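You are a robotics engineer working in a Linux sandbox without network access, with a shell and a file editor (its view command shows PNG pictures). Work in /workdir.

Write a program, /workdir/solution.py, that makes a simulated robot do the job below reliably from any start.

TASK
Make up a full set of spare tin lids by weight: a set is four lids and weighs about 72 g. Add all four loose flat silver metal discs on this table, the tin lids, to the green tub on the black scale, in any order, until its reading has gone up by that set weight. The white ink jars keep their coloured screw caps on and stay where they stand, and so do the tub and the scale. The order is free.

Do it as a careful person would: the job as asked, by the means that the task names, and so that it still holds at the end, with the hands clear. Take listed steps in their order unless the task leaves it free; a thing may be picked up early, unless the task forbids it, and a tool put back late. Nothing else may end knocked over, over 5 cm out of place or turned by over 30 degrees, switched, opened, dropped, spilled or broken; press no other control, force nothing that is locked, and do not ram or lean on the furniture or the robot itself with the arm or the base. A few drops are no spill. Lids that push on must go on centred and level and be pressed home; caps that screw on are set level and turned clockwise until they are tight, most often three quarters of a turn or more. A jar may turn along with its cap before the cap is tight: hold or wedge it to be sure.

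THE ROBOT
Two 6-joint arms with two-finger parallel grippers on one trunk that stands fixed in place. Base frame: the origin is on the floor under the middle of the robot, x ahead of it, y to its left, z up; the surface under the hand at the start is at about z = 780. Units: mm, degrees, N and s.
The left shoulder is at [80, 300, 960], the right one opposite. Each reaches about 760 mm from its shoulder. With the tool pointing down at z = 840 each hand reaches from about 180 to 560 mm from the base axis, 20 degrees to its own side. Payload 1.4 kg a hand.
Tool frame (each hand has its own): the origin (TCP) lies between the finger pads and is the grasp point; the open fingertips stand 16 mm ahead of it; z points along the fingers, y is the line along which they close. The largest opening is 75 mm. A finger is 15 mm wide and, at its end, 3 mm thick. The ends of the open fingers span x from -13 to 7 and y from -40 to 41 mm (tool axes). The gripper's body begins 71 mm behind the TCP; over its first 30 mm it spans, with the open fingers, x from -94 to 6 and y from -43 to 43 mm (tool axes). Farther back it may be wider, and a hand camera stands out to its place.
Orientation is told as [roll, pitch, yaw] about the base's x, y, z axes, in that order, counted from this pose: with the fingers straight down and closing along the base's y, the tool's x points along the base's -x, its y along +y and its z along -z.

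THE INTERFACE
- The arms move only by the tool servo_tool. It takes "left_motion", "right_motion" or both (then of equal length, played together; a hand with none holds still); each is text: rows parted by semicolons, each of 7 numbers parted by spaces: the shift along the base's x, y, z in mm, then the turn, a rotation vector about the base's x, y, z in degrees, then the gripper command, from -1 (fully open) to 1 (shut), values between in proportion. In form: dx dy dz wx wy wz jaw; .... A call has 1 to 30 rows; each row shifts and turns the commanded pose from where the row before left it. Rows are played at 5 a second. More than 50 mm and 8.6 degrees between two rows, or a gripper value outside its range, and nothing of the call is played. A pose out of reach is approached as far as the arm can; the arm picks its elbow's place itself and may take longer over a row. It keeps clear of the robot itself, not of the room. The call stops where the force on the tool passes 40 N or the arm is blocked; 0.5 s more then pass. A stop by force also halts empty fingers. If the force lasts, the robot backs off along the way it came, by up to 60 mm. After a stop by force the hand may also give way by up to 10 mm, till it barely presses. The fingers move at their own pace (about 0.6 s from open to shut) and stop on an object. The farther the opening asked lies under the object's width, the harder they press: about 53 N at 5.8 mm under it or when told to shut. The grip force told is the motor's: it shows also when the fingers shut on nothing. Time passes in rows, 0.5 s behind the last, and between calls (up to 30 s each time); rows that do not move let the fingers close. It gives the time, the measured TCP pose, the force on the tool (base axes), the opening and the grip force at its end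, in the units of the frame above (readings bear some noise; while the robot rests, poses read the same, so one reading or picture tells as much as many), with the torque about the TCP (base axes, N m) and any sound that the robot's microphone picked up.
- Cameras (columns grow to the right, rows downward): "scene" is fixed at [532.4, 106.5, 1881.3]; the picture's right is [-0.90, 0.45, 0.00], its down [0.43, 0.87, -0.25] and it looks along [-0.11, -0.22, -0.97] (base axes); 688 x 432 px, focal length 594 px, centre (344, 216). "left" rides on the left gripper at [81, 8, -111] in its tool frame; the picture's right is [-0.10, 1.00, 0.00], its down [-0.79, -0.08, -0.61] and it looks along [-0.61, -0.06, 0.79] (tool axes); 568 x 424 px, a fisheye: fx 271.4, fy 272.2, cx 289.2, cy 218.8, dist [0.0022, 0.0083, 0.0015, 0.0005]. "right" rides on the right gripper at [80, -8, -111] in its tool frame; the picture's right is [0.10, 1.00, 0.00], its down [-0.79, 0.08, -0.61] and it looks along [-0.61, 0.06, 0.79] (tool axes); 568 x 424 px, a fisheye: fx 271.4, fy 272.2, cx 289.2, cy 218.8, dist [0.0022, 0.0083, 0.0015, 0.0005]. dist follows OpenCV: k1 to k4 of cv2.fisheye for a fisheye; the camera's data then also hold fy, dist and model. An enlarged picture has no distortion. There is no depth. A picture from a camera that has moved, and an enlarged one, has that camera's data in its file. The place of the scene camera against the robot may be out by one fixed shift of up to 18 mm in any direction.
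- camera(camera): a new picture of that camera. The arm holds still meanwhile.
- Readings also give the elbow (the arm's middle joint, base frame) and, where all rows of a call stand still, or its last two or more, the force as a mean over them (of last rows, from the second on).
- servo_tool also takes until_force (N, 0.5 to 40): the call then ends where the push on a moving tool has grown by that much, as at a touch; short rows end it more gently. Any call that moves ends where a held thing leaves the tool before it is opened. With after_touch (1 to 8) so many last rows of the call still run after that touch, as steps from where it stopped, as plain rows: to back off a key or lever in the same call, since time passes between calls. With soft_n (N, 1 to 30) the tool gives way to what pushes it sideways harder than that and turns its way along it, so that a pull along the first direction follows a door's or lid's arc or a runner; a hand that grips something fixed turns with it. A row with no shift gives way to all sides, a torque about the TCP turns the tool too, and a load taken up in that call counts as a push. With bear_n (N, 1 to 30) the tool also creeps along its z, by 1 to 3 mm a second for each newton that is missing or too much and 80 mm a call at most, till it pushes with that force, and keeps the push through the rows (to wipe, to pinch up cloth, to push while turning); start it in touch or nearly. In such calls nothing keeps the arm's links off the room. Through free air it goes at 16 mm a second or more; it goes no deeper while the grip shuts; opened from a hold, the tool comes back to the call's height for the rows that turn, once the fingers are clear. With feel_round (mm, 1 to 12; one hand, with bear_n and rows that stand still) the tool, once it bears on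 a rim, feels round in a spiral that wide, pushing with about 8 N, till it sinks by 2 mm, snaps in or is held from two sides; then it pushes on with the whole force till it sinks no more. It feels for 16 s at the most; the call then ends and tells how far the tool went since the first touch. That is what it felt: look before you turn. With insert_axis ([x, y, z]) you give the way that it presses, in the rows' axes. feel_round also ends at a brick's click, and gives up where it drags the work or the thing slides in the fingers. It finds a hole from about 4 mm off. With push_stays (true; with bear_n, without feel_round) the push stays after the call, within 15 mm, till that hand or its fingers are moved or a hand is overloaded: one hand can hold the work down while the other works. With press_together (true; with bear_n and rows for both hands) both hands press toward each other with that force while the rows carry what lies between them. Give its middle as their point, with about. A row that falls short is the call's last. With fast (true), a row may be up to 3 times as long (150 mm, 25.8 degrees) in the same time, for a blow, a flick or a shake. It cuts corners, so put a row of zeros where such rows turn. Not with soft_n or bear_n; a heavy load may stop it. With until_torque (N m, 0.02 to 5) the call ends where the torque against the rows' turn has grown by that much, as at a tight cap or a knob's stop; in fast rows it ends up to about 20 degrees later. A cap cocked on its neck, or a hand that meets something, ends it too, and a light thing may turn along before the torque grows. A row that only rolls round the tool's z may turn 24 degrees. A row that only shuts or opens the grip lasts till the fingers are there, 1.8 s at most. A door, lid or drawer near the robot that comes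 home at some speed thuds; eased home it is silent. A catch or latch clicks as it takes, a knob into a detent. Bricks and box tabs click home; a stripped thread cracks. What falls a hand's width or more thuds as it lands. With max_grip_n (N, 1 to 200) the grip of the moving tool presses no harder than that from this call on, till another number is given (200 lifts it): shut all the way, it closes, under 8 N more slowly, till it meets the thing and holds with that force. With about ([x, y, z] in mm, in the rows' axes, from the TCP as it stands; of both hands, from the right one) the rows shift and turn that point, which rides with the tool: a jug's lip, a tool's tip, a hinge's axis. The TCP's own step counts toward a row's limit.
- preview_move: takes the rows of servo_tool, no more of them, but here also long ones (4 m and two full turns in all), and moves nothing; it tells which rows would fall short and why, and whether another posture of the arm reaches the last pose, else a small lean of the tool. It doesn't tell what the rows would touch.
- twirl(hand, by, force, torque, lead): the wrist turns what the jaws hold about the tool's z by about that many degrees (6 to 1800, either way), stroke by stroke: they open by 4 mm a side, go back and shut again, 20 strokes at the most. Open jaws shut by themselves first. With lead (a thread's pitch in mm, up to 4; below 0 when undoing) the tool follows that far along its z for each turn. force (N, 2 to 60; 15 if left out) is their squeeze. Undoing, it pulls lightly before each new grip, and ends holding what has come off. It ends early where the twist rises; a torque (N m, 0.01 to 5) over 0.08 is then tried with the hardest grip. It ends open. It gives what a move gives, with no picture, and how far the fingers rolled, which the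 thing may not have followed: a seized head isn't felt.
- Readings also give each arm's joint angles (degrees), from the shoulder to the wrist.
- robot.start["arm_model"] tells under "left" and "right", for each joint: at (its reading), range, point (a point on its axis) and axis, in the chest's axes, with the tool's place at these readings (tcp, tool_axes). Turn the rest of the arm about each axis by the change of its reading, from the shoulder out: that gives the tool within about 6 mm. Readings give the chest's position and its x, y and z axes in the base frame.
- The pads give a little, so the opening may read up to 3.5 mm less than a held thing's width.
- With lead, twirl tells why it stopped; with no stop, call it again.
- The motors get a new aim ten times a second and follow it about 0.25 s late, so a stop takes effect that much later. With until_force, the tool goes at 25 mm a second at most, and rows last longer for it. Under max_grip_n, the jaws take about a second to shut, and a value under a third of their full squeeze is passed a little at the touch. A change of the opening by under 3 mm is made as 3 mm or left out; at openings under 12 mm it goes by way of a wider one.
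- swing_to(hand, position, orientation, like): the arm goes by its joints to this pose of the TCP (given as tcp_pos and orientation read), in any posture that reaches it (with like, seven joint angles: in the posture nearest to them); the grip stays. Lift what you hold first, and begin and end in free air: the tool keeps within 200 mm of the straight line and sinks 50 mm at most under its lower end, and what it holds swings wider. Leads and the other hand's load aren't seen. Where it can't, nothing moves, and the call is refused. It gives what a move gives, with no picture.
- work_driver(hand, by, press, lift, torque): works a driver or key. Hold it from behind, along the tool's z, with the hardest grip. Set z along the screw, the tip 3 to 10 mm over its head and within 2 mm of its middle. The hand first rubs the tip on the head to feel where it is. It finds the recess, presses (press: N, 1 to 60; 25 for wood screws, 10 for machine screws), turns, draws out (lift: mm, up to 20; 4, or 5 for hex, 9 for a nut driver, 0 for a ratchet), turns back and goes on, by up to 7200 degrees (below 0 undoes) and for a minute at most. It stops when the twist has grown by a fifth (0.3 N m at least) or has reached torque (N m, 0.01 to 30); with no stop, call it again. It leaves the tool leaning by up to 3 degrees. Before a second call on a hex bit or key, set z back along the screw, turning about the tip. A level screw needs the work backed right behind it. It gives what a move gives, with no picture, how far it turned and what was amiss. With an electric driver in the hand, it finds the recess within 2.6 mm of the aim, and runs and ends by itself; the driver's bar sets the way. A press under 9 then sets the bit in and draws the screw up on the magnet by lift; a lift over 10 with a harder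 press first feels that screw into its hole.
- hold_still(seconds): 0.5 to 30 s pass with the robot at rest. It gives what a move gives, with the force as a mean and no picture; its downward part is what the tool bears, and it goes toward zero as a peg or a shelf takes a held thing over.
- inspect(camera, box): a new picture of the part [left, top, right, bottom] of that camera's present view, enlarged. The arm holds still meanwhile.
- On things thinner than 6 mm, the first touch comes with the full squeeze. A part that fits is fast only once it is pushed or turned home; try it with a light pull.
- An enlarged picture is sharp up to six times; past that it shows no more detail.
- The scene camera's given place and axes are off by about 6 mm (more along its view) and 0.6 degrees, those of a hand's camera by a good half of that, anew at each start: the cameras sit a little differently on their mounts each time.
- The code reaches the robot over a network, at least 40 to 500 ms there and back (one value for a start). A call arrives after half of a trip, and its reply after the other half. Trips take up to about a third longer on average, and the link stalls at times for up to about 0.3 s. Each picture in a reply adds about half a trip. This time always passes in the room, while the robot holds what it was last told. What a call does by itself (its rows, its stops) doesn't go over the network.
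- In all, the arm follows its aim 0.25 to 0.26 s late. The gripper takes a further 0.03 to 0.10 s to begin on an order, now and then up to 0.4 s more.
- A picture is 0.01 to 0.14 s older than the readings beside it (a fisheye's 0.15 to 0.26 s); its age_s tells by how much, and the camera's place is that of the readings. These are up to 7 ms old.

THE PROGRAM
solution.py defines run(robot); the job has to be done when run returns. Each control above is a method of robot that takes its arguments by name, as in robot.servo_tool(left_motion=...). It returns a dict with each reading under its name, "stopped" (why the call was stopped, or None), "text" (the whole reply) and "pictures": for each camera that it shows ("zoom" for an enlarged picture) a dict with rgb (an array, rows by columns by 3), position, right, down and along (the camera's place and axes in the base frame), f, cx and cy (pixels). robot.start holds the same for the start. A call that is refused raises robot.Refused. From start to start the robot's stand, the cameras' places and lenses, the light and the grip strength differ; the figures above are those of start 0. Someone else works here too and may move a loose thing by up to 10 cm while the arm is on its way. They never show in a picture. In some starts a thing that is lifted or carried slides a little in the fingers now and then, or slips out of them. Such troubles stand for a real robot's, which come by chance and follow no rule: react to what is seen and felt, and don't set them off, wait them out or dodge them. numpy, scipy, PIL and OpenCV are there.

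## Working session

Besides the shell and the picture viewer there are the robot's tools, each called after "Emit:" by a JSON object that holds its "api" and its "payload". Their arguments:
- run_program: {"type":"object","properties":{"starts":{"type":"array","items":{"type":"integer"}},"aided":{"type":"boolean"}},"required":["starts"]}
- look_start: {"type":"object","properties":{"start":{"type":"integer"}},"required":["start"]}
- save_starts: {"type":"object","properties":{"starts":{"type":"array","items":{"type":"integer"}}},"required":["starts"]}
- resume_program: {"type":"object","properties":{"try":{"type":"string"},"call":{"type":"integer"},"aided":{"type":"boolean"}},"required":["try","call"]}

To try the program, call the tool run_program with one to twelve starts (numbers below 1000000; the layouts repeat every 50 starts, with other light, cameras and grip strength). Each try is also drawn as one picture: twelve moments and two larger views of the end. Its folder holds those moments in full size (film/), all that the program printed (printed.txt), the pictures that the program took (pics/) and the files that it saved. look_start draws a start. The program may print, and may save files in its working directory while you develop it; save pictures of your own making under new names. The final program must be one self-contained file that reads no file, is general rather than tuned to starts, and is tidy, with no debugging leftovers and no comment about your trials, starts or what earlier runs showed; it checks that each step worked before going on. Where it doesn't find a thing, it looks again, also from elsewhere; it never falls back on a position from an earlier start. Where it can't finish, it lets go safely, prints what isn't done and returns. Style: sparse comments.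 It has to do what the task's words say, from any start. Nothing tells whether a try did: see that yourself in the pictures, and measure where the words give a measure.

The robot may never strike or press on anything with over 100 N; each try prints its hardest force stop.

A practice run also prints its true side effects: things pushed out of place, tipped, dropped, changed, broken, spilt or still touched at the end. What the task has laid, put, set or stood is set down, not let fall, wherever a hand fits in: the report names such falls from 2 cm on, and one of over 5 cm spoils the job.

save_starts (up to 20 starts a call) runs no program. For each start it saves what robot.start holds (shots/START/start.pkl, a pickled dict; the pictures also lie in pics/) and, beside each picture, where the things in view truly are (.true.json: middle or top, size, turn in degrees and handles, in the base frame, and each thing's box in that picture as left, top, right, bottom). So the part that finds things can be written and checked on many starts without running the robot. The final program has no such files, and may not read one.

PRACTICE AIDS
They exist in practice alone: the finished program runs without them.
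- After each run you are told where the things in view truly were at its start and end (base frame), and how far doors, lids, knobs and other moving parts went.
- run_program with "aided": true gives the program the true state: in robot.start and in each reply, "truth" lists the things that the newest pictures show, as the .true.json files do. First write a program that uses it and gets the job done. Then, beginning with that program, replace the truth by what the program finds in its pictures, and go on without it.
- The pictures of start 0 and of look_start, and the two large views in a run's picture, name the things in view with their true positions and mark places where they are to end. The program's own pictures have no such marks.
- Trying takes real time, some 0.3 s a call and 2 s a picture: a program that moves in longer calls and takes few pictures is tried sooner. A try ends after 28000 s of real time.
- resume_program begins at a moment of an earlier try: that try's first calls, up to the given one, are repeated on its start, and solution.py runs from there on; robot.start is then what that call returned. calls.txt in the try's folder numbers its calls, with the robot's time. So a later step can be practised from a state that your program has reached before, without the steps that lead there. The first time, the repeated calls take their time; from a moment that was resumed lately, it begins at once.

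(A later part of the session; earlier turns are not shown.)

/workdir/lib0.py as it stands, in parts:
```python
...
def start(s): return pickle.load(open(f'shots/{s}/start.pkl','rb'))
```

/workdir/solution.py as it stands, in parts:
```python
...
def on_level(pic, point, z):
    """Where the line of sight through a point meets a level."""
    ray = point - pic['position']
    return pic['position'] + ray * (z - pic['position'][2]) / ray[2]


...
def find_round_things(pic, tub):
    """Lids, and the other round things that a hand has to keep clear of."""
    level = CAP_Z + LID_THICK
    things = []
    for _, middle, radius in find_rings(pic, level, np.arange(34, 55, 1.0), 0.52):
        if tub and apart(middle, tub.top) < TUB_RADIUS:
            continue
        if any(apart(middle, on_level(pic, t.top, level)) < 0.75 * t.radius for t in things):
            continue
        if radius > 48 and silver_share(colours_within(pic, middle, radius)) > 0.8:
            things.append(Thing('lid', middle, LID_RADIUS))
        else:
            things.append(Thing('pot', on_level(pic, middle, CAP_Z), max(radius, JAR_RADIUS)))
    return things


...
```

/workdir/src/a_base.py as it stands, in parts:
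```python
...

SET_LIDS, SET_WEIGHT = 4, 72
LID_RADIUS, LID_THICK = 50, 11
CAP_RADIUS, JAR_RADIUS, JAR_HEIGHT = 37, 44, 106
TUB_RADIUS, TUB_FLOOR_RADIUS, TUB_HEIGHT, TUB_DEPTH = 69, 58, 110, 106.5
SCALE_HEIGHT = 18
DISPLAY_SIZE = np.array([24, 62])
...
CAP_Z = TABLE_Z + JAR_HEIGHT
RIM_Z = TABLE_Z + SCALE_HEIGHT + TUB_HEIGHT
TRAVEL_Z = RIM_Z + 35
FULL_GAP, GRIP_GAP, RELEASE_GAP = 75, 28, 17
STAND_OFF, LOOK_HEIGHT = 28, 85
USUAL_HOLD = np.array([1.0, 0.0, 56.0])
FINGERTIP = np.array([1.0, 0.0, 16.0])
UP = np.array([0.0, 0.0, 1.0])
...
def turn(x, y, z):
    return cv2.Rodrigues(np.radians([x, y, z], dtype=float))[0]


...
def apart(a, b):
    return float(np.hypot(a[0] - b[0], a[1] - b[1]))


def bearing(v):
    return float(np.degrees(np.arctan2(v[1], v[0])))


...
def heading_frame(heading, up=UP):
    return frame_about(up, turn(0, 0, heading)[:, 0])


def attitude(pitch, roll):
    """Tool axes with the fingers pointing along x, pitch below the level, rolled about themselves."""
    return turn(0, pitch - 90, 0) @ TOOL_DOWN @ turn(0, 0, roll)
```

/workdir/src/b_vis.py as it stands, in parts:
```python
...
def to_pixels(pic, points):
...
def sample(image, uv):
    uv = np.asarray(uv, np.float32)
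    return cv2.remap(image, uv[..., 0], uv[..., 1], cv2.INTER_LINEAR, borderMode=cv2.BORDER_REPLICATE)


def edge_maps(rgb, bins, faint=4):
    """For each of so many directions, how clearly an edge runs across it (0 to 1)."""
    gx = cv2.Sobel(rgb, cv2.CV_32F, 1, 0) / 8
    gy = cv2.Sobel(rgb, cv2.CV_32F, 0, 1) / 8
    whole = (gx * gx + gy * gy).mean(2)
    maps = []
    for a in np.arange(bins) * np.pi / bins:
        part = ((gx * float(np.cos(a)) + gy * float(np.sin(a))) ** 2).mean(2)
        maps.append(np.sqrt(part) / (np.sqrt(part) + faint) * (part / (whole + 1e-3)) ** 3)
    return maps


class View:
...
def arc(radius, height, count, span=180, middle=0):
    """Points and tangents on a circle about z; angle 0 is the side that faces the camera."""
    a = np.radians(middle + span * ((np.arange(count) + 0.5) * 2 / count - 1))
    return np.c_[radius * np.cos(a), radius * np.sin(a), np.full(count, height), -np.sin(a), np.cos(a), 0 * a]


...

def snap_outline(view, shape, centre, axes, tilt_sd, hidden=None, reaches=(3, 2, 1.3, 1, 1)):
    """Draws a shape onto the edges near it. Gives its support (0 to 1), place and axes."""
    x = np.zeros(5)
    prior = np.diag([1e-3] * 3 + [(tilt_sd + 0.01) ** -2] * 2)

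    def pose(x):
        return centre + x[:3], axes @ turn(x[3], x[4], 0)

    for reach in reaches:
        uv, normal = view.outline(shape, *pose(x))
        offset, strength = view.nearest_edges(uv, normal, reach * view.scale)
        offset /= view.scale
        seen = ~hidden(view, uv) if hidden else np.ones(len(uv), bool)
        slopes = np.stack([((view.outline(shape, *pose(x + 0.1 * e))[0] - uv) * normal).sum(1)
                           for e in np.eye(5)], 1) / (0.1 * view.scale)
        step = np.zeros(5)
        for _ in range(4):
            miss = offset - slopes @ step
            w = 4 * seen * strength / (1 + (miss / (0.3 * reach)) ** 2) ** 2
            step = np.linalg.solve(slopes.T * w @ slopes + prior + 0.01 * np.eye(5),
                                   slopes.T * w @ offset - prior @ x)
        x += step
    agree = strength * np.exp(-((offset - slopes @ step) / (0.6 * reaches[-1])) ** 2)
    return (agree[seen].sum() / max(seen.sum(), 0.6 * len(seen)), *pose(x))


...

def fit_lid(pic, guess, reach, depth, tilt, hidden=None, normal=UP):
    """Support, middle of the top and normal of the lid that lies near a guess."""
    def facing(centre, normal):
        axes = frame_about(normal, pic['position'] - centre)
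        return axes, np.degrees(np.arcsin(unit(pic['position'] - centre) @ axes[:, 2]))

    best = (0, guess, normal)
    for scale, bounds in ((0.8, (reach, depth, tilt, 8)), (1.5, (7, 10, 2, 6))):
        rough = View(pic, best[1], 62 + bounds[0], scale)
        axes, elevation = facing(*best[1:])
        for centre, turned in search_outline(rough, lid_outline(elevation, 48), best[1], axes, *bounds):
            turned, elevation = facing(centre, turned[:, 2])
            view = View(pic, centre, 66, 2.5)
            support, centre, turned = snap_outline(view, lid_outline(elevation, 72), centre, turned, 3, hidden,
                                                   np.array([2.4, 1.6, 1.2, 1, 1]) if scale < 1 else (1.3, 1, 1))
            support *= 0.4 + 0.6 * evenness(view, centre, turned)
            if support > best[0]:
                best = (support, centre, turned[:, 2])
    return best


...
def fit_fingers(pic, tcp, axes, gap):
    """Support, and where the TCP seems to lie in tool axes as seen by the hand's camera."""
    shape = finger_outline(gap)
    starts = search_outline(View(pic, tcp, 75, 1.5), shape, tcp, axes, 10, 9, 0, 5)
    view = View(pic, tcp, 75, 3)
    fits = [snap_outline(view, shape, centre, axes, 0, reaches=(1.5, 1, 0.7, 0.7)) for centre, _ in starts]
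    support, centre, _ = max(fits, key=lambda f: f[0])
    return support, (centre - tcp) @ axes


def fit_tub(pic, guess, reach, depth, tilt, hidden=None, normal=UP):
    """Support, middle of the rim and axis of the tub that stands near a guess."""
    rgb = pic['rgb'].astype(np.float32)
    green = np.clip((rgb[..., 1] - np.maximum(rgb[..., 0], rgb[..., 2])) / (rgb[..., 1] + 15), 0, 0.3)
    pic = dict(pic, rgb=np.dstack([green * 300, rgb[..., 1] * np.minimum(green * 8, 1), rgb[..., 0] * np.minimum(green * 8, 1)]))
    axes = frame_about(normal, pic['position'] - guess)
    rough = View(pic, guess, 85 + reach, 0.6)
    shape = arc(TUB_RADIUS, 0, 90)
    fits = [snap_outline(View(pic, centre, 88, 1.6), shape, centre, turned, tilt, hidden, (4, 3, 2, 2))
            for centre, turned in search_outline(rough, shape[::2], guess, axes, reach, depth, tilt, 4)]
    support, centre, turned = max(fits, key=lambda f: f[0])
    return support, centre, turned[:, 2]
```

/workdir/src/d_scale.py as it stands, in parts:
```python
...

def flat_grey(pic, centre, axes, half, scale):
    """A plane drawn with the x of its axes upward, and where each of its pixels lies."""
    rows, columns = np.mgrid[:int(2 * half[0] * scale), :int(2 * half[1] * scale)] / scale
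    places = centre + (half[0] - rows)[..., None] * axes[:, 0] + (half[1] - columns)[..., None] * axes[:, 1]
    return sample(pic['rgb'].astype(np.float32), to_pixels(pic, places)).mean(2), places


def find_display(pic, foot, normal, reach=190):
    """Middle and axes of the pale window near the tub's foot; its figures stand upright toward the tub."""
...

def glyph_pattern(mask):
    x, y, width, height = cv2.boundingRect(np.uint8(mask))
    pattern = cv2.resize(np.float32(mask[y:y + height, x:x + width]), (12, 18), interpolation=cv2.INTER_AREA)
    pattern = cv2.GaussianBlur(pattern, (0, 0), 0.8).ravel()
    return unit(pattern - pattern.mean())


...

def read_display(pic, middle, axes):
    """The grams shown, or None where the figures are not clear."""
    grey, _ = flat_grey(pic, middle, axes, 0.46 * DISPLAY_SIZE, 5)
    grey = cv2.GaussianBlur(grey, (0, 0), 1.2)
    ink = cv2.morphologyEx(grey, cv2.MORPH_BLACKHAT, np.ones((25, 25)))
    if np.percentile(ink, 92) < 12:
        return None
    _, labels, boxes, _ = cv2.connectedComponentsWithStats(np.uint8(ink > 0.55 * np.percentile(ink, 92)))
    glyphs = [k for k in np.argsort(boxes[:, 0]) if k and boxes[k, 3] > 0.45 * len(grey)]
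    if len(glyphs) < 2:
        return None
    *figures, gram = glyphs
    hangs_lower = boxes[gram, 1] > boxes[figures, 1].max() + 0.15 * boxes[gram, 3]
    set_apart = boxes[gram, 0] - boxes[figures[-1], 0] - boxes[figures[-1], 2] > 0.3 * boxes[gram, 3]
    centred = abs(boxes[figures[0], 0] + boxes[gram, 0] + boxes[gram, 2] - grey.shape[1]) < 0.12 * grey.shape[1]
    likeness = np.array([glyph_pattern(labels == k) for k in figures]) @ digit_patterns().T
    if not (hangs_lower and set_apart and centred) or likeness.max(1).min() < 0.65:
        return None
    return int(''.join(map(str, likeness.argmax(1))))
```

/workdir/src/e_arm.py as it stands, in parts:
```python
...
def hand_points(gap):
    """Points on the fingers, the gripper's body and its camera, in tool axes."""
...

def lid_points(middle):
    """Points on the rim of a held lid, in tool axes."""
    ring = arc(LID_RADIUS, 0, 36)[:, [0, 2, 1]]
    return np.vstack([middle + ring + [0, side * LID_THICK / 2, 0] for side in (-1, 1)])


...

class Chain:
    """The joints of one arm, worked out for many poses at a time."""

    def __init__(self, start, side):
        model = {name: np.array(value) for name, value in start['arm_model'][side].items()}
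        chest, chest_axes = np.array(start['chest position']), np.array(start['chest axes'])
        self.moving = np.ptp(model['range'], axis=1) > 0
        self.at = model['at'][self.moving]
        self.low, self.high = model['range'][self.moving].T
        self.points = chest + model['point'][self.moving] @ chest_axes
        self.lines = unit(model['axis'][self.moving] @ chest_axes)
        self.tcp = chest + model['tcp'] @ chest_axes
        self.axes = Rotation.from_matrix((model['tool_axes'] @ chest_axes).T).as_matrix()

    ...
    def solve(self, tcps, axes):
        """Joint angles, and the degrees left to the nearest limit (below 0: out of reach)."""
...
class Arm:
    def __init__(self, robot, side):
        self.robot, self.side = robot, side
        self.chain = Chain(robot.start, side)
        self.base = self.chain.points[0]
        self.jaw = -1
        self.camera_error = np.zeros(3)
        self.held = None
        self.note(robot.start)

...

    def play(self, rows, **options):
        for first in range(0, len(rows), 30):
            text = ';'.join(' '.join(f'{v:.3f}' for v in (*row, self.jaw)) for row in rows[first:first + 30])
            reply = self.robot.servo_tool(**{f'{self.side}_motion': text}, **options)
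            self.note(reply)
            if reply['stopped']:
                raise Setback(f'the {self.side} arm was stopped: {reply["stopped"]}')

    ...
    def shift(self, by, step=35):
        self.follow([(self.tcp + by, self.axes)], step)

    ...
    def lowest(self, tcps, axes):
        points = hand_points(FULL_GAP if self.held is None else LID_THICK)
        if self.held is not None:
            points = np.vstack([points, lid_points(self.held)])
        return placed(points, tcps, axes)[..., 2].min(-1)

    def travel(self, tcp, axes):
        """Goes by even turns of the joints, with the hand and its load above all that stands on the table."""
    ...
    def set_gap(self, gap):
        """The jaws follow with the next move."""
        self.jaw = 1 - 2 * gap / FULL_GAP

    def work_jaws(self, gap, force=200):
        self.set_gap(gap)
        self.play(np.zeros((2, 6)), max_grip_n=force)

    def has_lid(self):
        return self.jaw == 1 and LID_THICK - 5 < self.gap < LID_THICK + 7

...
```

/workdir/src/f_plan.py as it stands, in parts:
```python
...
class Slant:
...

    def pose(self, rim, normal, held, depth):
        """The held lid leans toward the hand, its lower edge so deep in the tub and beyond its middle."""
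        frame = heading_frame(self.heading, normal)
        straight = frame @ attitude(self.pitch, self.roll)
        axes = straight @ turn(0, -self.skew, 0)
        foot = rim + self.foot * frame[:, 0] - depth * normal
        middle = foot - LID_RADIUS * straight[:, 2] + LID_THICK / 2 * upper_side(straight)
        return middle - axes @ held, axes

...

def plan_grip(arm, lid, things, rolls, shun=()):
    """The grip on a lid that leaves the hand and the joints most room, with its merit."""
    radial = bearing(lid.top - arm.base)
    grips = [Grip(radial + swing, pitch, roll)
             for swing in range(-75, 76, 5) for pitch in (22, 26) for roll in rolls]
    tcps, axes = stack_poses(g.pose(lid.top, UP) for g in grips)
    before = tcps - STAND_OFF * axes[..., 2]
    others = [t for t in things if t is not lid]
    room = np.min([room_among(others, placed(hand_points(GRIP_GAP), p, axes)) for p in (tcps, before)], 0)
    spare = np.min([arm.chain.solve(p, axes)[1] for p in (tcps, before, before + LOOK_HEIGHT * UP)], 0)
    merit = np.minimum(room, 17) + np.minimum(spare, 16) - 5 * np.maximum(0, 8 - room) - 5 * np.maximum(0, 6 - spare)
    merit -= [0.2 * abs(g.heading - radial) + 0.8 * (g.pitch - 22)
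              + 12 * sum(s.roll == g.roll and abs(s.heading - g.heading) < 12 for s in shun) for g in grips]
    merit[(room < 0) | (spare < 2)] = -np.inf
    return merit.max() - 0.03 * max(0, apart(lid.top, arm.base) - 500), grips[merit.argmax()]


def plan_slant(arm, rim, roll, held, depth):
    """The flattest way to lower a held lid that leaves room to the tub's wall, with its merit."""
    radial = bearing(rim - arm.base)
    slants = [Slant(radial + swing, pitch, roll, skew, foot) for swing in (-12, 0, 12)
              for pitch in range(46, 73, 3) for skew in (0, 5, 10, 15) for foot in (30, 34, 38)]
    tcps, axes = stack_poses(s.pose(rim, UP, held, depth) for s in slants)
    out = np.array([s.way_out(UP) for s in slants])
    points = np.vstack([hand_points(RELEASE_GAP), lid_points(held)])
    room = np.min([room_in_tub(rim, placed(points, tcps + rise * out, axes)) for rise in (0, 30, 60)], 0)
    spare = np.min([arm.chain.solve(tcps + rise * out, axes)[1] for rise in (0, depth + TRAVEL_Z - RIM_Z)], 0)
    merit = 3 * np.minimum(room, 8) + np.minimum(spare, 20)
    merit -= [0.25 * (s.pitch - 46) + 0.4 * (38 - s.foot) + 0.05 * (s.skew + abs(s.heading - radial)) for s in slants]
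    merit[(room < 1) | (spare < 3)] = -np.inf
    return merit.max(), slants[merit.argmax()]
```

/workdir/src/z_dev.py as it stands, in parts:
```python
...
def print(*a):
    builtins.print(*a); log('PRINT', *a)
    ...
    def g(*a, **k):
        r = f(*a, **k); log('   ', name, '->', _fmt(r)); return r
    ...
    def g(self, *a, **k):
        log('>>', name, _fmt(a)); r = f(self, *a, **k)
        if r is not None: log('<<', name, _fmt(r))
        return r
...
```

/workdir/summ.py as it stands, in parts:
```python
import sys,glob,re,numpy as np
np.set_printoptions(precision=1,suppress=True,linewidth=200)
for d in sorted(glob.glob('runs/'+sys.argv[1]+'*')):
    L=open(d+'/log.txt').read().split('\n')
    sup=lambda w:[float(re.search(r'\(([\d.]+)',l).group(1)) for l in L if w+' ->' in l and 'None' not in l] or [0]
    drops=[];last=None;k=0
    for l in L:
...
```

Emit:
{"api": "run_program", "payload": {"starts": [85,135,1030,1044,20037,500041,777785,900012], "aided": true}}

```text
start 85: the program ran to its end; ended at 212 s after 135 calls; force stops 0; side effects: none; picture: runs/020_start85/film.png
truly, at the start (base frame, mm): tin lid middle [390.0, 100.0, 892.0], turned -90.0 degrees; green tub middle [518.0, -100.0, 853.0], turned -90.0 degrees; tin lid middle [390.0, -300.0, 892.0], turned -90.0 degrees; tin lid middle [540.0, 50.0, 892.0], turned -90.0 degrees; tin lid middle [540.0, -300.0, 892.0], turned -90.0 degrees; lid middle [390.0, -300.0, 878.0], turned -90.0 degrees; blue ink jar middle [390.0, -300.0, 831.0], turned -90.0 degrees; red ink pot middle [565.0, 285.0, 828.0], turned -10.0 degrees; ink scale tare button middle [414.0, -155.0, 799.0], slid to -0.0 (shut 0.0, open 2.0); lid middle [390.0, 100.0, 878.0], turned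 -90.0 degrees; red ink jar middle [390.0, 100.0, 831.0], turned -90.0 degrees; lid middle [540.0, -300.0, 878.0], turned -90.0 degrees; black rag middle [584.0, 400.0, 789.0], its own corners [[515.0, 348.0, 780.0], [650.0, 342.0, 780.0], [656.0, 466.0, 780.0], [502.0, 464.0, 784.0]], 74% lying open; green ink jar middle [540.0, -300.0, 831.0], turned -90.0 degrees; green ink pot middle [675.0, 300.0, 828.0], turned -50.0 degrees; lid middle [540.0, 50.0, 878.0], turned -90.0 degrees
truly, at the end (base frame, mm): tin lid middle [515.0, -102.0, 807.0], turned -128.0 degrees; green tub middle [517.0, -101.0, 853.0], turned -90.0 degrees; tin lid middle [515.0, -100.0, 829.0], turned -79.0 degrees; tin lid middle [520.0, -95.0, 818.0], turned -80.0 degrees; tin lid middle [517.0, -99.0, 840.0], turned -100.0 degrees; lid middle [390.0, -300.0, 878.0], turned -90.0 degrees; blue ink jar middle [390.0, -300.0, 831.0], turned -90.0 degrees; lid middle [540.0, -300.0, 878.0], turned -90.0 degrees; green ink jar middle [540.0, -300.0, 831.0], turned -90.0 degrees
truly, parts that move: ink scale tare button slides from 0 (shut) to 2 (open) mm: -0 at the start, -0 to -0 on the way, -0 at the end

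start 135: the program ran to its end; ended at 206 s after 136 calls; force stops 0; side effects: none; picture: runs/020_start135/film.png
truly, at the start (base frame, mm): tin lid middle [390.0, 100.0, 892.0], turned -90.0 degrees; green tub middle [518.0, -100.0, 853.0], turned -90.0 degrees; tin lid middle [390.0, -300.0, 892.0], turned -90.0 degrees; tin lid middle [540.0, 50.0, 892.0], turned -90.0 degrees; tin lid middle [540.0, -300.0, 892.0], turned -90.0 degrees; lid middle [390.0, -300.0, 878.0], turned -90.0 degrees; blue ink jar middle [390.0, -300.0, 831.0], turned -90.0 degrees; red ink pot middle [565.0, 285.0, 828.0], turned -10.0 degrees; ink scale tare button middle [414.0, -155.0, 799.0], slid to -0.0 (shut 0.0, open 2.0); lid middle [390.0, 100.0, 878.0], turned -90.0 degrees; red ink jar middle [390.0, 100.0, 831.0], turned -90.0 degrees; lid middle [540.0, -300.0, 878.0], turned -90.0 degrees; black rag middle [584.0, 400.0, 789.0], its own corners [[515.0, 348.0, 780.0], [650.0, 342.0, 780.0], [656.0, 466.0, 780.0], [502.0, 464.0, 784.0]], 74% lying open; green ink jar middle [540.0, -300.0, 831.0], turned -90.0 degrees; green ink pot middle [675.0, 300.0, 828.0], turned -50.0 degrees; lid middle [540.0, 50.0, 878.0], turned -90.0 degrees
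truly, at the end (base frame, mm): green tub middle [518.0, -100.0, 853.0], turned -90.0 degrees; tin lid middle [524.0, -98.0, 818.0], turned -24.0 degrees; tin lid middle [517.0, -101.0, 829.0], turned -79.0 degrees; tin lid middle [515.0, -93.0, 840.0], turned -104.0 degrees; lid middle [390.0, -300.0, 878.0], turned -90.0 degrees; blue ink jar middle [390.0, -300.0, 831.0], turned -90.0 degrees; lid middle [540.0, -300.0, 878.0], turned -90.0 degrees; green ink jar middle [540.0, -300.0, 831.0], turned -90.0 degrees; long squeegee middle [581.0, 743.0, 811.0], turned -92.0 degrees
truly, parts that move: ink scale tare button slides from 0 (shut) to 2 (open) mm: -0 at the start, -0 to -0 on the way, -0 at the end

start 1030: the program ran to its end; ended at 210 s after 135 calls; force stops 0; side effects: none; picture: runs/020_start1030/film.png
truly, at the start (base frame, mm): tin lid middle [490.0, 150.0, 892.0], turned -90.0 degrees; green tub middle [618.0, -50.0, 853.0], turned -90.0 degrees; tin lid middle [490.0, -250.0, 892.0], turned -90.0 degrees; tin lid middle [640.0, 100.0, 892.0], turned -90.0 degrees; tin lid middle [640.0, -250.0, 892.0], turned -90.0 degrees; lid middle [490.0, -250.0, 878.0], turned -90.0 degrees; blue ink jar middle [490.0, -250.0, 831.0], turned -90.0 degrees; lid middle [490.0, 150.0, 878.0], turned -90.0 degrees; red ink jar middle [490.0, 150.0, 831.0], turned -90.0 degrees; ink scale tare button middle [514.0, -105.0, 799.0], slid to -0.0 (shut 0.0, open 2.0); lid middle [640.0, -250.0, 878.0], turned -90.0 degrees; green ink jar middle [640.0, -250.0, 831.0], turned -90.0 degrees; red ink pot middle [665.0, 335.0, 828.0], turned -10.0 degrees; lid middle [640.0, 100.0, 878.0], turned -90.0 degrees; yellow ink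 jar middle [640.0, 100.0, 831.0], turned -90.0 degrees; ink scale middle [600.0, -50.0, 789.0], turned -90.0 degrees
truly, at the end (base frame, mm): tin lid middle [616.0, -55.0, 818.0], turned -118.0 degrees; green tub middle [618.0, -50.0, 853.0], turned -90.0 degrees; tin lid middle [620.0, -53.0, 840.0], turned -74.0 degrees; tin lid middle [623.0, -56.0, 829.0], turned -93.0 degrees; lid middle [490.0, -250.0, 878.0], turned -90.0 degrees; blue ink jar middle [490.0, -250.0, 831.0], turned -90.0 degrees
truly, parts that move: ink scale tare button slides from 0 (shut) to 2 (open) mm: -0 at the start, -0 to -0 on the way, -0 at the end

start 1044: the program ran to its end; ended at 207 s after 136 calls; force stops 0; side effects: none; picture: runs/020_start1044/film.png
truly, at the start (base frame, mm): tin lid middle [440.0, 150.0, 892.0], turned -90.0 degrees; green tub middle [568.0, -50.0, 853.0], turned -90.0 degrees; tin lid middle [440.0, -250.0, 892.0], turned -90.0 degrees; tin lid middle [590.0, 100.0, 892.0], turned -90.0 degrees; tin lid middle [590.0, -250.0, 892.0], turned -90.0 degrees; lid middle [440.0, -250.0, 878.0], turned -90.0 degrees; lid middle [440.0, 150.0, 878.0], turned -90.0 degrees; blue ink jar middle [440.0, -250.0, 831.0], turned -90.0 degrees; red ink jar middle [440.0, 150.0, 831.0], turned -90.0 degrees; red ink pot middle [615.0, 335.0, 828.0], turned -10.0 degrees; ink scale tare button middle [464.0, -105.0, 799.0], slid to -0.0 (shut 0.0, open 2.0); lid middle [590.0, 100.0, 878.0], turned -90.0 degrees; lid middle [590.0, -250.0, 878.0], turned -90.0 degrees; yellow ink jar middle [590.0, 100.0, 831.0], turned -90.0 degrees; green ink jar middle [590.0, -250.0, 831.0], turned -90.0 degrees; black rag middle [634.0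, 450.0, 789.0], its own corners [[565.0, 398.0, 780.0], [700.0, 392.0, 780.0], [706.0, 516.0, 780.0], [552.0, 514.0, 784.0]], 74% lying open
truly, at the end (base frame, mm): tin lid middle [565.0, -47.0, 807.0], turned -96.0 degrees; green tub middle [567.0, -51.0, 853.0], turned -90.0 degrees; tin lid middle [573.0, -51.0, 818.0], turned -38.0 degrees; tin lid middle [568.0, -42.0, 840.0], turned -72.0 degrees; tin lid middle [575.0, -49.0, 829.0], turned -97.0 degrees; lid middle [440.0, -250.0, 878.0], turned -90.0 degrees; blue ink jar middle [440.0, -250.0, 831.0], turned -90.0 degrees
truly, parts that move: ink scale tare button slides from 0 (shut) to 2 (open) mm: -0 at the start, -0 to -0 on the way, -0 at the end

start 20037: the program ran to its end; ended at 223 s after 137 calls; force stops 0; side effects: none; picture: runs/020_start20037/film.png
truly, at the start (base frame, mm): tin lid middle [440.0, 150.0, 892.0], turned -90.0 degrees; green tub middle [568.0, -50.0, 853.0], turned -90.0 degrees; tin lid middle [440.0, -250.0, 892.0], turned -90.0 degrees; tin lid middle [590.0, 100.0, 892.0], turned -90.0 degrees; tin lid middle [590.0, -250.0, 892.0], turned -90.0 degrees; lid middle [440.0, -250.0, 878.0], turned -90.0 degrees; blue ink jar middle [440.0, -250.0, 831.0], turned -90.0 degrees; lid middle [440.0, 150.0, 878.0], turned -90.0 degrees; red ink jar middle [440.0, 150.0, 831.0], turned -90.0 degrees; red ink pot middle [615.0, 335.0, 828.0], turned -10.0 degrees; ink scale tare button middle [464.0, -105.0, 799.0], slid to -0.0 (shut 0.0, open 2.0); lid middle [590.0, 100.0, 878.0], turned -90.0 degrees; yellow ink jar middle [590.0, 100.0, 831.0], turned -90.0 degrees; lid middle [590.0, -250.0, 878.0], turned -90.0 degrees;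 green ink jar middle [590.0, -250.0, 831.0], turned -90.0 degrees; black rag middle [634.0, 450.0, 789.0], its own corners [[565.0, 398.0, 780.0], [700.0, 392.0, 780.0], [706.0, 516.0, 780.0], [552.0, 514.0, 784.0]], 74% lying open
truly, at the end (base frame, mm): green tub middle [568.0, -50.0, 853.0], turned -90.0 degrees; tin lid middle [572.0, -44.0, 818.0], turned -51.0 degrees; tin lid middle [563.0, -51.0, 840.0], turned -68.0 degrees; tin lid middle [570.0, -51.0, 829.0], turned -93.0 degrees; lid middle [440.0, -250.0, 878.0], turned -90.0 degrees; blue ink jar middle [440.0, -250.0, 831.0], turned -90.0 degrees
truly, parts that move: ink scale tare button slides from 0 (shut) to 2 (open) mm: -0 at the start, -0 to -0 on the way, -0 at the end

start 500041: the program ran to its end; ended at 229 s after 130 calls; force stops 0; side effects: none; picture: runs/020_start500041/film.png
truly, at the start (base frame, mm): tin lid middle [390.0, 100.0, 892.0], turned -90.0 degrees; green tub middle [518.0, -100.0, 853.0], turned -90.0 degrees; tin lid middle [390.0, -300.0, 892.0], turned -90.0 degrees; tin lid middle [540.0, 50.0, 892.0], turned -90.0 degrees; tin lid middle [540.0, -300.0, 892.0], turned -90.0 degrees; lid middle [390.0, -300.0, 878.0], turned -90.0 degrees; blue ink jar middle [390.0, -300.0, 831.0], turned -90.0 degrees; red ink pot middle [565.0, 285.0, 828.0], turned -10.0 degrees; ink scale tare button middle [414.0, -155.0, 799.0], slid to -0.0 (shut 0.0, open 2.0); lid middle [390.0, 100.0, 878.0], turned -90.0 degrees; red ink jar middle [390.0, 100.0, 831.0], turned -90.0 degrees; black rag middle [584.0, 400.0, 789.0], its own corners [[515.0, 348.0, 780.0], [650.0, 342.0, 780.0], [656.0, 466.0, 780.0], [502.0, 464.0, 784.0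]], 74% lying open; lid middle [540.0, -300.0, 878.0], turned -90.0 degrees; green ink jar middle [540.0, -300.0, 831.0], turned -90.0 degrees; green ink pot middle [675.0, 300.0, 828.0], turned -50.0 degrees; lid middle [540.0, 50.0, 878.0], turned -90.0 degrees
truly, at the end (base frame, mm): tin lid middle [517.0, -94.0, 807.0], turned -127.0 degrees; green tub middle [518.0, -100.0, 853.0], turned -90.0 degrees; tin lid middle [520.0, -108.0, 829.0], turned -79.0 degrees; tin lid middle [525.0, -100.0, 818.0], turned -85.0 degrees; tin lid middle [519.0, -98.0, 840.0], turned -98.0 degrees; lid middle [390.0, -300.0, 878.0], turned -90.0 degrees; blue ink jar middle [390.0, -300.0, 831.0], turned -90.0 degrees; lid middle [540.0, -300.0, 878.0], turned -90.0 degrees; green ink jar middle [540.0, -300.0, 831.0], turned -90.0 degrees
truly, parts that move: ink scale tare button slides from 0 (shut) to 2 (open) mm: -0 at the start, -0 to -0 on the way, -0 at the end

start 777785: the program ran to its end; ended at 244 s after 139 calls; force stops 0; side effects: none; picture: runs/020_start777785/film.png
truly, at the start (base frame, mm): tin lid middle [390.0, 100.0, 892.0], turned -90.0 degrees; green tub middle [518.0, -100.0, 853.0], turned -90.0 degrees; tin lid middle [390.0, -300.0, 892.0], turned -90.0 degrees; tin lid middle [540.0, 50.0, 892.0], turned -90.0 degrees; tin lid middle [540.0, -300.0, 892.0], turned -90.0 degrees; lid middle [390.0, -300.0, 878.0], turned -90.0 degrees; blue ink jar middle [390.0, -300.0, 831.0], turned -90.0 degrees; red ink pot middle [565.0, 285.0, 828.0], turned -10.0 degrees; ink scale tare button middle [414.0, -155.0, 799.0], slid to -0.0 (shut 0.0, open 2.0); lid middle [390.0, 100.0, 878.0], turned -90.0 degrees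; red ink jar middle [390.0, 100.0, 831.0], turned -90.0 degrees; lid middle [540.0, -300.0, 878.0], turned -90.0 degrees; black rag middle [584.0, 400.0, 789.0], its own corners [[515.0, 348.0, 780.0], [650.0, 342.0, 780.0], [656.0, 466.0, 780.0], [502.0, 464.0, 784.0]], 74% lying open; green ink jar middle [540.0, -300.0, 831.0], turned -90.0 degrees; green ink pot middle [675.0, 300.0, 828.0], turned -50.0 degrees; ink scale middle [500.0, -100.0, 789.0], turned -90.0 degrees
truly, at the end (base frame, mm): green tub middle [517.0, -101.0, 853.0], turned -90.0 degrees; tin lid middle [519.0, -99.0, 829.0], turned -82.0 degrees; tin lid middle [518.0, -103.0, 818.0], turned -75.0 degrees; tin lid middle [515.0, -98.0, 840.0], turned -105.0 degrees; lid middle [390.0, -300.0, 878.0], turned -90.0 degrees; blue ink jar middle [390.0, -300.0, 831.0], turned -90.0 degrees; lid middle [540.0, -300.0, 878.0], turned -90.0 degrees; long squeegee middle [581.0, 743.0, 811.0], turned -92.0 degrees; green ink jar middle [540.0, -300.0, 831.0], turned -90.0 degrees
truly, parts that move: ink scale tare button slides from 0 (shut) to 2 (open) mm: -0 at the start, -0 to -0 on the way, -0 at the end

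start 900012: the program ran to its end; ended at 223 s after 137 calls; force stops 0; side effects: none; picture: runs/020_start900012/film.png
truly, at the start (base frame, mm): tin lid middle [440.0, 200.0, 892.0], turned -90.0 degrees; green tub middle [568.0, 0.0, 853.0], turned -90.0 degrees; tin lid middle [440.0, -200.0, 892.0], turned -90.0 degrees; tin lid middle [590.0, 150.0, 892.0], turned -90.0 degrees; tin lid middle [590.0, -200.0, 892.0], turned -90.0 degrees; lid middle [440.0, 200.0, 878.0], turned -90.0 degrees; lid middle [440.0, -200.0, 878.0], turned -90.0 degrees; red ink jar middle [440.0, 200.0, 831.0], turned -90.0 degrees; blue ink jar middle [440.0, -200.0, 831.0], turned -90.0 degrees; lid middle [590.0, -200.0, 878.0], turned -90.0 degrees; green ink jar middle [590.0, -200.0, 831.0], turned -90.0 degrees; red ink pot middle [615.0, 385.0, 828.0], turned -10.0 degrees; lid middle [590.0, 150.0, 878.0], turned -90.0 degrees; yellow ink jar middle [590.0, 150.0, 831.0], turned -90.0 degrees; ink scale tare button middle [464.0, -55.0, 799.0], slid to -0.0 (shut 0.0, open 2.0); black rag middle [634.0, 500.0, 789.0], its own corners [[565.0, 448.0, 780.0], [700.0, 442.0, 780.0], [706.0, 566.0, 780.0], [552.0, 564.0, 784.0]], 74% lying open
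truly, at the end (base frame, mm): green tub middle [568.0, 0.0, 853.0], turned -90.0 degrees; tin lid middle [570.0, -5.0, 818.0], turned -80.0 degrees; tin lid middle [568.0, 4.0, 840.0], turned -71.0 degrees; tin lid middle [576.0, 3.0, 829.0], turned -89.0 degrees; lid middle [440.0, -200.0, 878.0], turned -90.0 degrees; lid middle [440.0, 200.0, 878.0], turned -90.0 degrees; black rag middle [634.0, 500.0, 789.0], its own corners [[565.0, 448.0, 780.0], [700.0, 442.0, 780.0], [706.0, 566.0, 780.0], [552.0, 564.0, 784.0]], 74% lying open; red ink pot middle [615.0, 385.0, 828.0], turned -10.0 degrees
truly, parts that move: ink scale tare button slides from 0 (shut) to 2 (open) mm: -0 at the start, -0 to -0 on the way, -0 at the end
```

```bash
cd /workdir && python3 summ.py 020; ls runs/020_start85; for d in runs/020*; do grep -c . $d/log.txt; done; grep -h "let go" -B1 runs/020*/log.txt | grep -o "gap [0-9.]*" | sort | uniq -c
```

```text
020_start1030 lid 0.51 tub 0.71 fing [0.76, 0.89, 0.85] foot 0 1 4 5 [] 
020_start1044 lid 0.53 tub 0.68 fing [0.8, 0.87, 0.85] foot 1 6 5 1 [] 
020_start135 lid 0.59 tub 0.77 fing [0.83, 0.81, 0.8, 0.76, 0.92] foot 2 3 3 8 [] 
020_start20037 lid 0.6 tub 0.65 fing [0.85, 0.89] foot 4 7 6 4 [] 
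020_start500041 lid 0.51 tub 0.68 fing [0.66, 0.88, 0.85] foot 4 2 2 5 [] 
020_start777785 lid 0.57 tub 0.71 fing [0.77, 0.78, 0.72, 0.72, 0.91] foot 4 4 1 8 [] 
020_start85 lid 0.47 tub 0.72 fing [0.79, 0.88, 0.91] foot 6 3 2 8 [] 
020_start900012 lid 0.53 tub 0.71 fing [0.79, 0.89, 0.85] foot 3 0 3 5 [] 
calls.txt
film
film.png
log.txt
pics
printed.txt
solution.py
270
272
276
273
265
284
272
273
```

View /workdir/runs/020_start85/film.png

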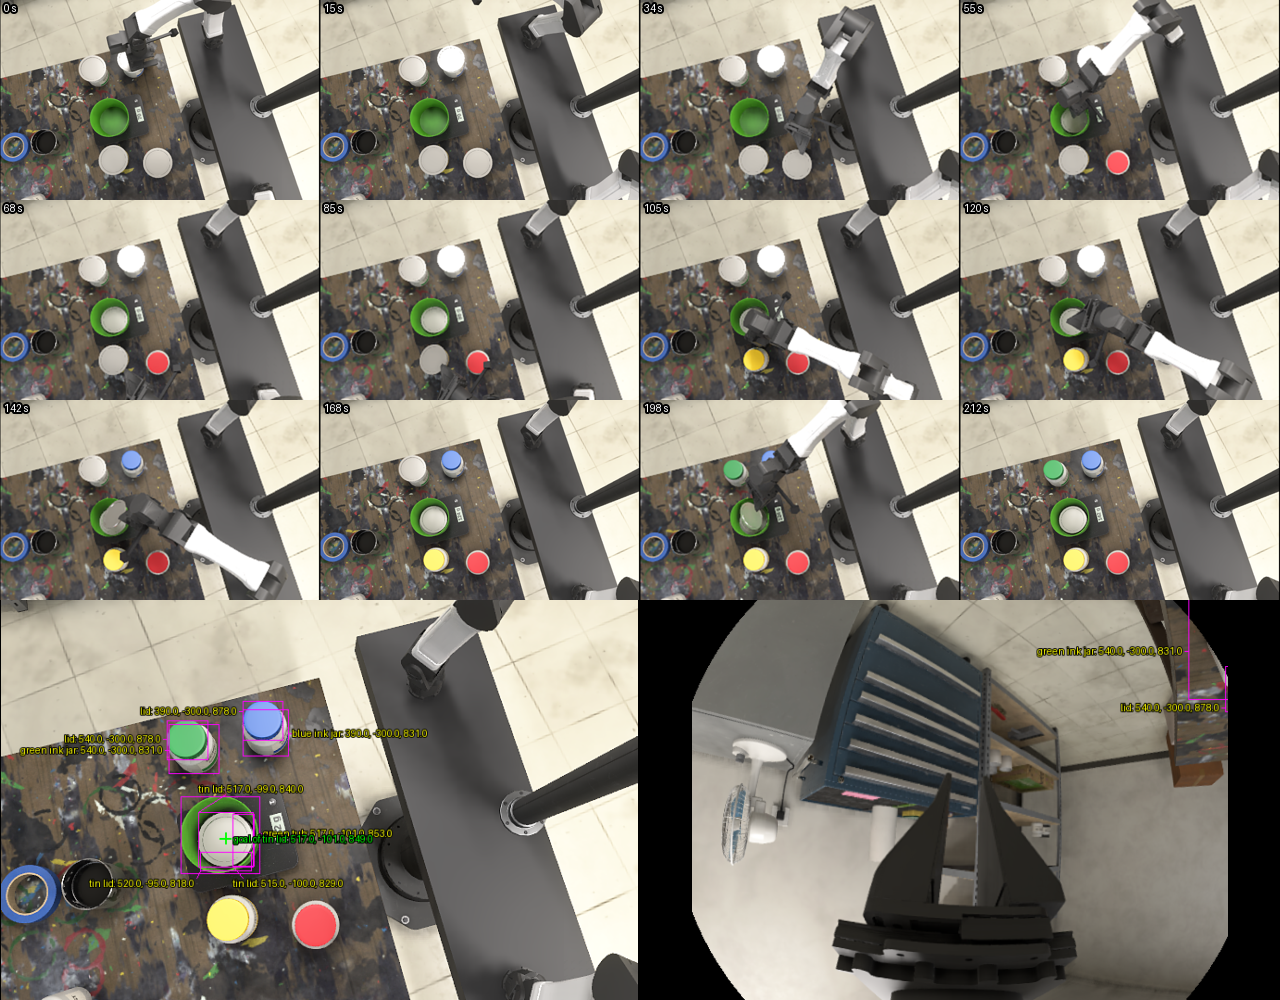

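```bash
cd /workdir && cp -r src src_v1 && python3 - <<'EOF'
import re
def sub(f, a, b, n=1):
    s=open(f).read(); assert s.count(a)>=1, (f,a); 
    if n==1: assert s.count(a)==1,(f,a,s.count(a))
    open(f,'w').write(s.replace(a,b))
f='src/a_base.py'
sub(f,"SET_LIDS, SET_WEIGHT = 4, 72\n","SET_LIDS, SET_WEIGHT = 4, 72\nLID_WEIGHT = SET_WEIGHT / SET_LIDS\nMOST_SETBACKS = 8\n")
f='src/b_vis.py'
sub(f,"tilt_sd, hidden=None, reaches","tilt_sd, reaches")
sub(f,"        seen = ~hidden(view, uv) if hidden else np.ones(len(uv), bool)\n","")
sub(f,"4 * seen * strength","4 * strength")
sub(f,"(agree[seen].sum() / max(seen.sum(), 0.6 * len(seen)), *pose(x))","(agree.mean(), *pose(x))")
sub(f,"def fit_lid(pic, guess, reach, depth, tilt, hidden=None, normal=UP):","def fit_lid(pic, guess, normal, reach, depth, tilt):")
sub(f,"""    for scale, bounds in ((0.8, (reach, depth, tilt, 8)), (1.5, (7, 10, 2, 6))):""","""    for scale, bounds, reaches in ((0.8, (reach, depth, tilt, 8), (2.4, 1.6, 1.2, 1, 1)),
                                   (1.5, (7, 10, 2, 6), (1.3, 1, 1))):""")
sub(f,"""centre, turned, 3, hidden,
                                                   np.array([2.4, 1.6, 1.2, 1, 1]) if scale < 1 else (1.3, 1, 1))""","centre, turned, 3, reaches)")
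sub(f,"def snap_outline(view, shape, centre, axes, tilt_sd, reaches=(3, 2, 1.3, 1, 1)):","def snap_outline(view, shape, centre, axes, tilt_sd, reaches):")
sub(f,"axes, 0, reaches=(1.5, 1, 0.7, 0.7))","axes, 0, (1.5, 1, 0.7, 0.7))")
sub(f,"def fit_tub(pic, guess, reach, depth, tilt, hidden=None, normal=UP):","def fit_tub(pic, guess, normal, reach, depth, tilt):")
sub(f,"""    green = np.clip((rgb[..., 1] - np.maximum(rgb[..., 0], rgb[..., 2])) / (rgb[..., 1] + 15), 0, 0.3)
    pic = dict(pic, rgb=np.dstack([green * 300, rgb[..., 1] * np.minimum(green * 8, 1), rgb[..., 0] * np.minimum(green * 8, 1)]))
""","""    green = np.clip(greenness(rgb), 0, 0.3)[..., None]
    pic = dict(pic, rgb=np.dstack([300 * green, rgb[..., :2] * np.minimum(8 * green, 1)]))
""")
sub(f,"turned, tilt, hidden, (4, 3, 2, 2))","turned, tilt, (4, 3, 2, 2))")
sub(f,"def edge_maps(","""def colours_at(pic, points):
    return sample(pic['rgb'].astype(np.float32), to_pixels(pic, points))


def greenness(rgb):
    return (rgb[..., 1] - np.maximum(rgb[..., 0], rgb[..., 2])) / (rgb[..., 1] + 15)


def edge_maps(""")
EOF
cat > src/c_survey.py <<'EOF'


# ---------------------------------------------------------------- the table from above

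@dataclass(eq=False)
class Thing:
    kind: str
    top: np.ndarray
    radius: float


def level_view(pic, centre, heading, half, scale):
    """A level plane drawn with a heading upward, and where each of its pixels lies."""
    ahead, left, _ = heading_frame(heading).T
    rows, columns = np.mgrid[:int(2 * half[0] * scale), :int(2 * half[1] * scale)][..., None] / scale
    places = centre + (half[0] - rows) * ahead + (half[1] - columns) * left
    return colours_at(pic, places), places


def on_level(pic, point, z):
    """Where the line of sight through a point meets a level."""
    ray = point - pic['position']
    return pic['position'] + ray * (z - pic['position'][2]) / ray[2]


def find_rings(pic, z, radii, least):
    """Middles and radii of the round outlines on a level, the clearest first."""
    scale, bins = 0.5, 12
    rgb, places = level_view(pic, np.array([530, 0, z]), 0, (400, 640), scale)
    pad = int(max(radii) * scale) + 1
    maps = [np.pad(m, pad) for m in edge_maps(cv2.GaussianBlur(rgb, (0, 0), 0.6), bins)]
    height, width = rgb.shape[:2]
    scores = []
    for radius in radii:
        total = 0
        for k in range(4 * bins):
            a = k * np.pi / (2 * bins)
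            u, v = np.round(radius * scale * np.array([np.cos(a), np.sin(a)])).astype(int) + pad
            total = total + maps[(k + 1) // 2 % bins][v:v + height, u:u + width]
        scores.append(total / (4 * bins))
    best, which = np.max(scores, 0), np.argmax(scores, 0)
    rings = []
    while best.max() > least and len(rings) < 30:
        v, u = np.unravel_index(best.argmax(), best.shape)
        rings.append((places[v, u], radii[which[v, u]]))
        cv2.circle(best, (int(u), int(v)), int(0.6 * min(radii) * scale), 0, -1)
    return rings


def colours_round(pic, middle, radii):
    return colours_at(pic, np.array([middle + arc(radius, 0, 24)[:, :3] for radius in radii]))


def is_silver(pic, middle):
    rgb = colours_round(pic, middle, (10, 22, 35))
    return np.mean((np.ptp(rgb, axis=-1) < 0.22 * rgb.max(-1)) & (rgb.max(-1) > 85)) > 0.8


def find_tub(pic):
    for middle, _ in find_rings(pic, RIM_Z, np.arange(66, 74, 2), 0.35):
        if np.mean(greenness(colours_round(pic, middle, [60])) > 0.12) > 0.6:
            return Thing('tub', middle, TUB_RADIUS)
    return None


def find_round_things(pic, tub):
    """Lids, and the other round things that a hand has to keep clear of."""
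    level = CAP_Z + LID_THICK
    things = []
    for middle, radius in find_rings(pic, level, np.arange(34, 55, 1.0), 0.52):
        if tub and apart(middle, tub.top) < TUB_RADIUS:
            continue
        if any(apart(middle, on_level(pic, t.top, level)) < 0.75 * t.radius for t in things):
            continue
        if radius > 48 and is_silver(pic, middle):
            things.append(Thing('lid', middle, LID_RADIUS))
        else:
            things.append(Thing('pot', on_level(pic, middle, CAP_Z), max(radius, JAR_RADIUS)))
    return things
EOF
python3 - <<'EOF'
def sub(f, a, b, n=1):
    s=open(f).read(); assert s.count(a)==1, (f,a,s.count(a))
    open(f,'w').write(s.replace(a,b))
f='/workdir/src/d_scale.py'
s=open(f).read()
i=s.index('def flat_grey'); j=s.index('def glyph_pattern')
s=s[:i]+'''def find_display(pic, foot):
    """Middle and heading of the pale window near the tub's foot; its figures stand upright toward the tub."""
    rgb, places = level_view(pic, foot, 0, (190, 190), 1)
    filled = cv2.morphologyEx(rgb.mean(2), cv2.MORPH_CLOSE, cv2.getStructuringElement(cv2.MORPH_ELLIPSE, (7, 7)))
    found = []
    for level in np.geomspace(40, 245, 16):
        for outline in cv2.findContours(np.uint8(filled > level), cv2.RETR_LIST, cv2.CHAIN_APPROX_SIMPLE)[0]:
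            box = cv2.minAreaRect(outline)
            misfit = np.abs(np.sort(box[1]) / DISPLAY_SIZE - 1).max()
            if misfit < 0.22 and cv2.contourArea(outline) > 0.8 * np.prod(box[1]):
                corners = sample(places.astype(np.float32), cv2.boxPoints(box)[None])[0].astype(float)
                across = np.cross(UP, max(corners[1] - corners[0], corners[2] - corners[1], key=np.linalg.norm))
                middle = corners.mean(0)
                found.append((misfit, middle, bearing(across * (across @ (foot - middle)))))
    return min(found, key=lambda f: f[0])[1:] if found else None


'''+s[j:]
open(f,'w').write(s)
sub(f,"def read_display(pic, middle, axes):","def read_display(pic, middle, heading):")
sub(f,"""    grey, _ = flat_grey(pic, middle, axes, 0.46 * DISPLAY_SIZE, 5)
    grey = cv2.GaussianBlur(grey, (0, 0), 1.2)
""","""    rgb, _ = level_view(pic, middle, heading, 0.46 * DISPLAY_SIZE, 5)
    grey = cv2.GaussianBlur(rgb.mean(2), (0, 0), 1.2)
""")
f='/workdir/src/e_arm.py'
sub(f,"""        self.camera_error = np.zeros(3)
        self.held = None
""","""        self.camera_error = None
        self.parked = False
        self.holding = False
        self.way_back = np.zeros(3)
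""")
sub(f,"""    def play(self, rows, **options):
""","""    def play(self, rows, **options):
        self.parked = False
""")
sub(f,"""        points = hand_points(FULL_GAP if self.held is None else LID_THICK)
        if self.held is not None:
            points = np.vstack([points, lid_points(self.held)])
""","""        points = loaded_hand_points(LID_THICK) if self.holding else hand_points(FULL_GAP)
""")
sub(f,'''def lid_points(middle):
    """Points on the rim of a held lid, in tool axes."""
    ring = arc(LID_RADIUS, 0, 36)[:, [0, 2, 1]]
    return np.vstack([middle + ring + [0, side * LID_THICK / 2, 0] for side in (-1, 1)])
''','''def loaded_hand_points(gap):
    ring = HELD_MIDDLE + arc(LID_RADIUS, 0, 36)[:, [0, 2, 1]]
    return np.vstack([hand_points(gap)] + [ring + [0, side * LID_THICK / 2, 0] for side in (-1, 1)])
''')
s=open(f).read()
i=s.index('    def has_lid')
s=s[:i]+'''    def check_hold(self):
        self.holding = self.jaw == 1 and LID_THICK - 5 < self.gap < LID_THICK + 7
        return self.holding

    def park(self, pitch=45, roll=0):
        outward = turn(0, 0, 50 * np.sign(self.base[1]))
        tcp = np.r_[(self.base + 350 * outward[:, 0])[:2], TRAVEL_Z + 110]
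        self.travel(tcp, outward @ attitude(pitch, roll))
        self.parked = True

    def withdraw(self):
        """Backs out from among the things and parks, keeping a lid that it holds."""
        if not self.check_hold() and self.jaw == 1:
            self.work_jaws(RELEASE_GAP)
        way, self.way_back = self.way_back, np.zeros(3)
        if way.any() and self.lowest(self.tcp, self.axes) < RIM_Z:
            self.shift(way, 10)
        if not self.parked:
            self.park(*((45, 90 * np.sign(-self.axes[2, 1])) if self.holding else ()))

    def point_at(self, spot):
        """Points the fingers, and with them the camera, at a spot from above, if the arm reaches."""
        for pitch in (90, 75, 60):
            axes = heading_frame(bearing(spot - self.base)) @ attitude(pitch, 0)
            tcp = spot - 190 * axes[:, 2]
            if self.chain.solve(tcp[None], axes[None])[1][0] > 8:
                self.set_gap(FULL_GAP)
                self.travel(tcp, axes)
                return True
        return False

    def look(self):
        pic = take_picture(self.robot, self.side)
        return dict(pic, position=pic['position'] - self.axes @ self.camera_error)

    def calibrate(self):
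        """Finds the fingertips in the hand's own picture, and so how its camera sits."""
        fits = []
        for pitch, roll in ((25, 0), (25, 60), (25, -60), (50, 0)):
            self.park(pitch, roll)
            fits.append(fit_fingers(take_picture(self.robot, self.side), self.tcp, self.axes, self.gap))
            if fits[-1][0] > 0.84:
                break
        best = max(support for support, _ in fits)
        errors = [error for support, error in fits if support > max(0.5, best - 0.06)]
        self.camera_error = np.mean(errors, 0) if errors else np.zeros(3)
'''
s=s.replace('''class Chain:''','''def take_picture(robot, camera):
    return robot.camera(camera=camera)['pictures'][camera]


class Chain:''')
open(f,'w').write(s)
sub('/workdir/src/a_base.py','USUAL_HOLD','HELD_MIDDLE')
f='/workdir/src/f_plan.py'
sub(f,"def pose(self, rim, normal, held, depth):","def pose(self, rim, normal, depth):")
sub(f,"axes @ held, axes","axes @ HELD_MIDDLE, axes")
sub(f,"def plan_slant(arm, rim, roll, held, depth):","def plan_slant(arm, rim, roll, depth):")
sub(f,"s.pose(rim, UP, held, depth)","s.pose(rim, UP, depth)")
sub(f,"np.vstack([hand_points(RELEASE_GAP), lid_points(held)])","loaded_hand_points(RELEASE_GAP)")
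sub(f,"def plan_grip(arm, lid, things, rolls, shun=()):","def plan_grip(arm, lid, things, failed):")
sub(f,"for roll in rolls]","for roll in (90, -90)]")
sub(f,"abs(s.heading - g.heading) < 12 for s in shun)","abs(s.heading - g.heading) < 12 for s in failed)")
EOF
python3 -c "
exec(open('/workdir/dev.py').read())
print(attitude(45,90)[2,1], attitude(45,-90)[2,1])
import lib0
s=lib0.start(0); print(s['arm_model']['left']['range'])"
```

```text
0.7071067811865475 -0.7071067811865475
[[-148.0, 173.0], [-88.0, 118.0], [0.0, 0.0], [2.0, 175.0], [-88.0, 88.0], [2.0, 178.0], [-118.0, 118.0]]
```

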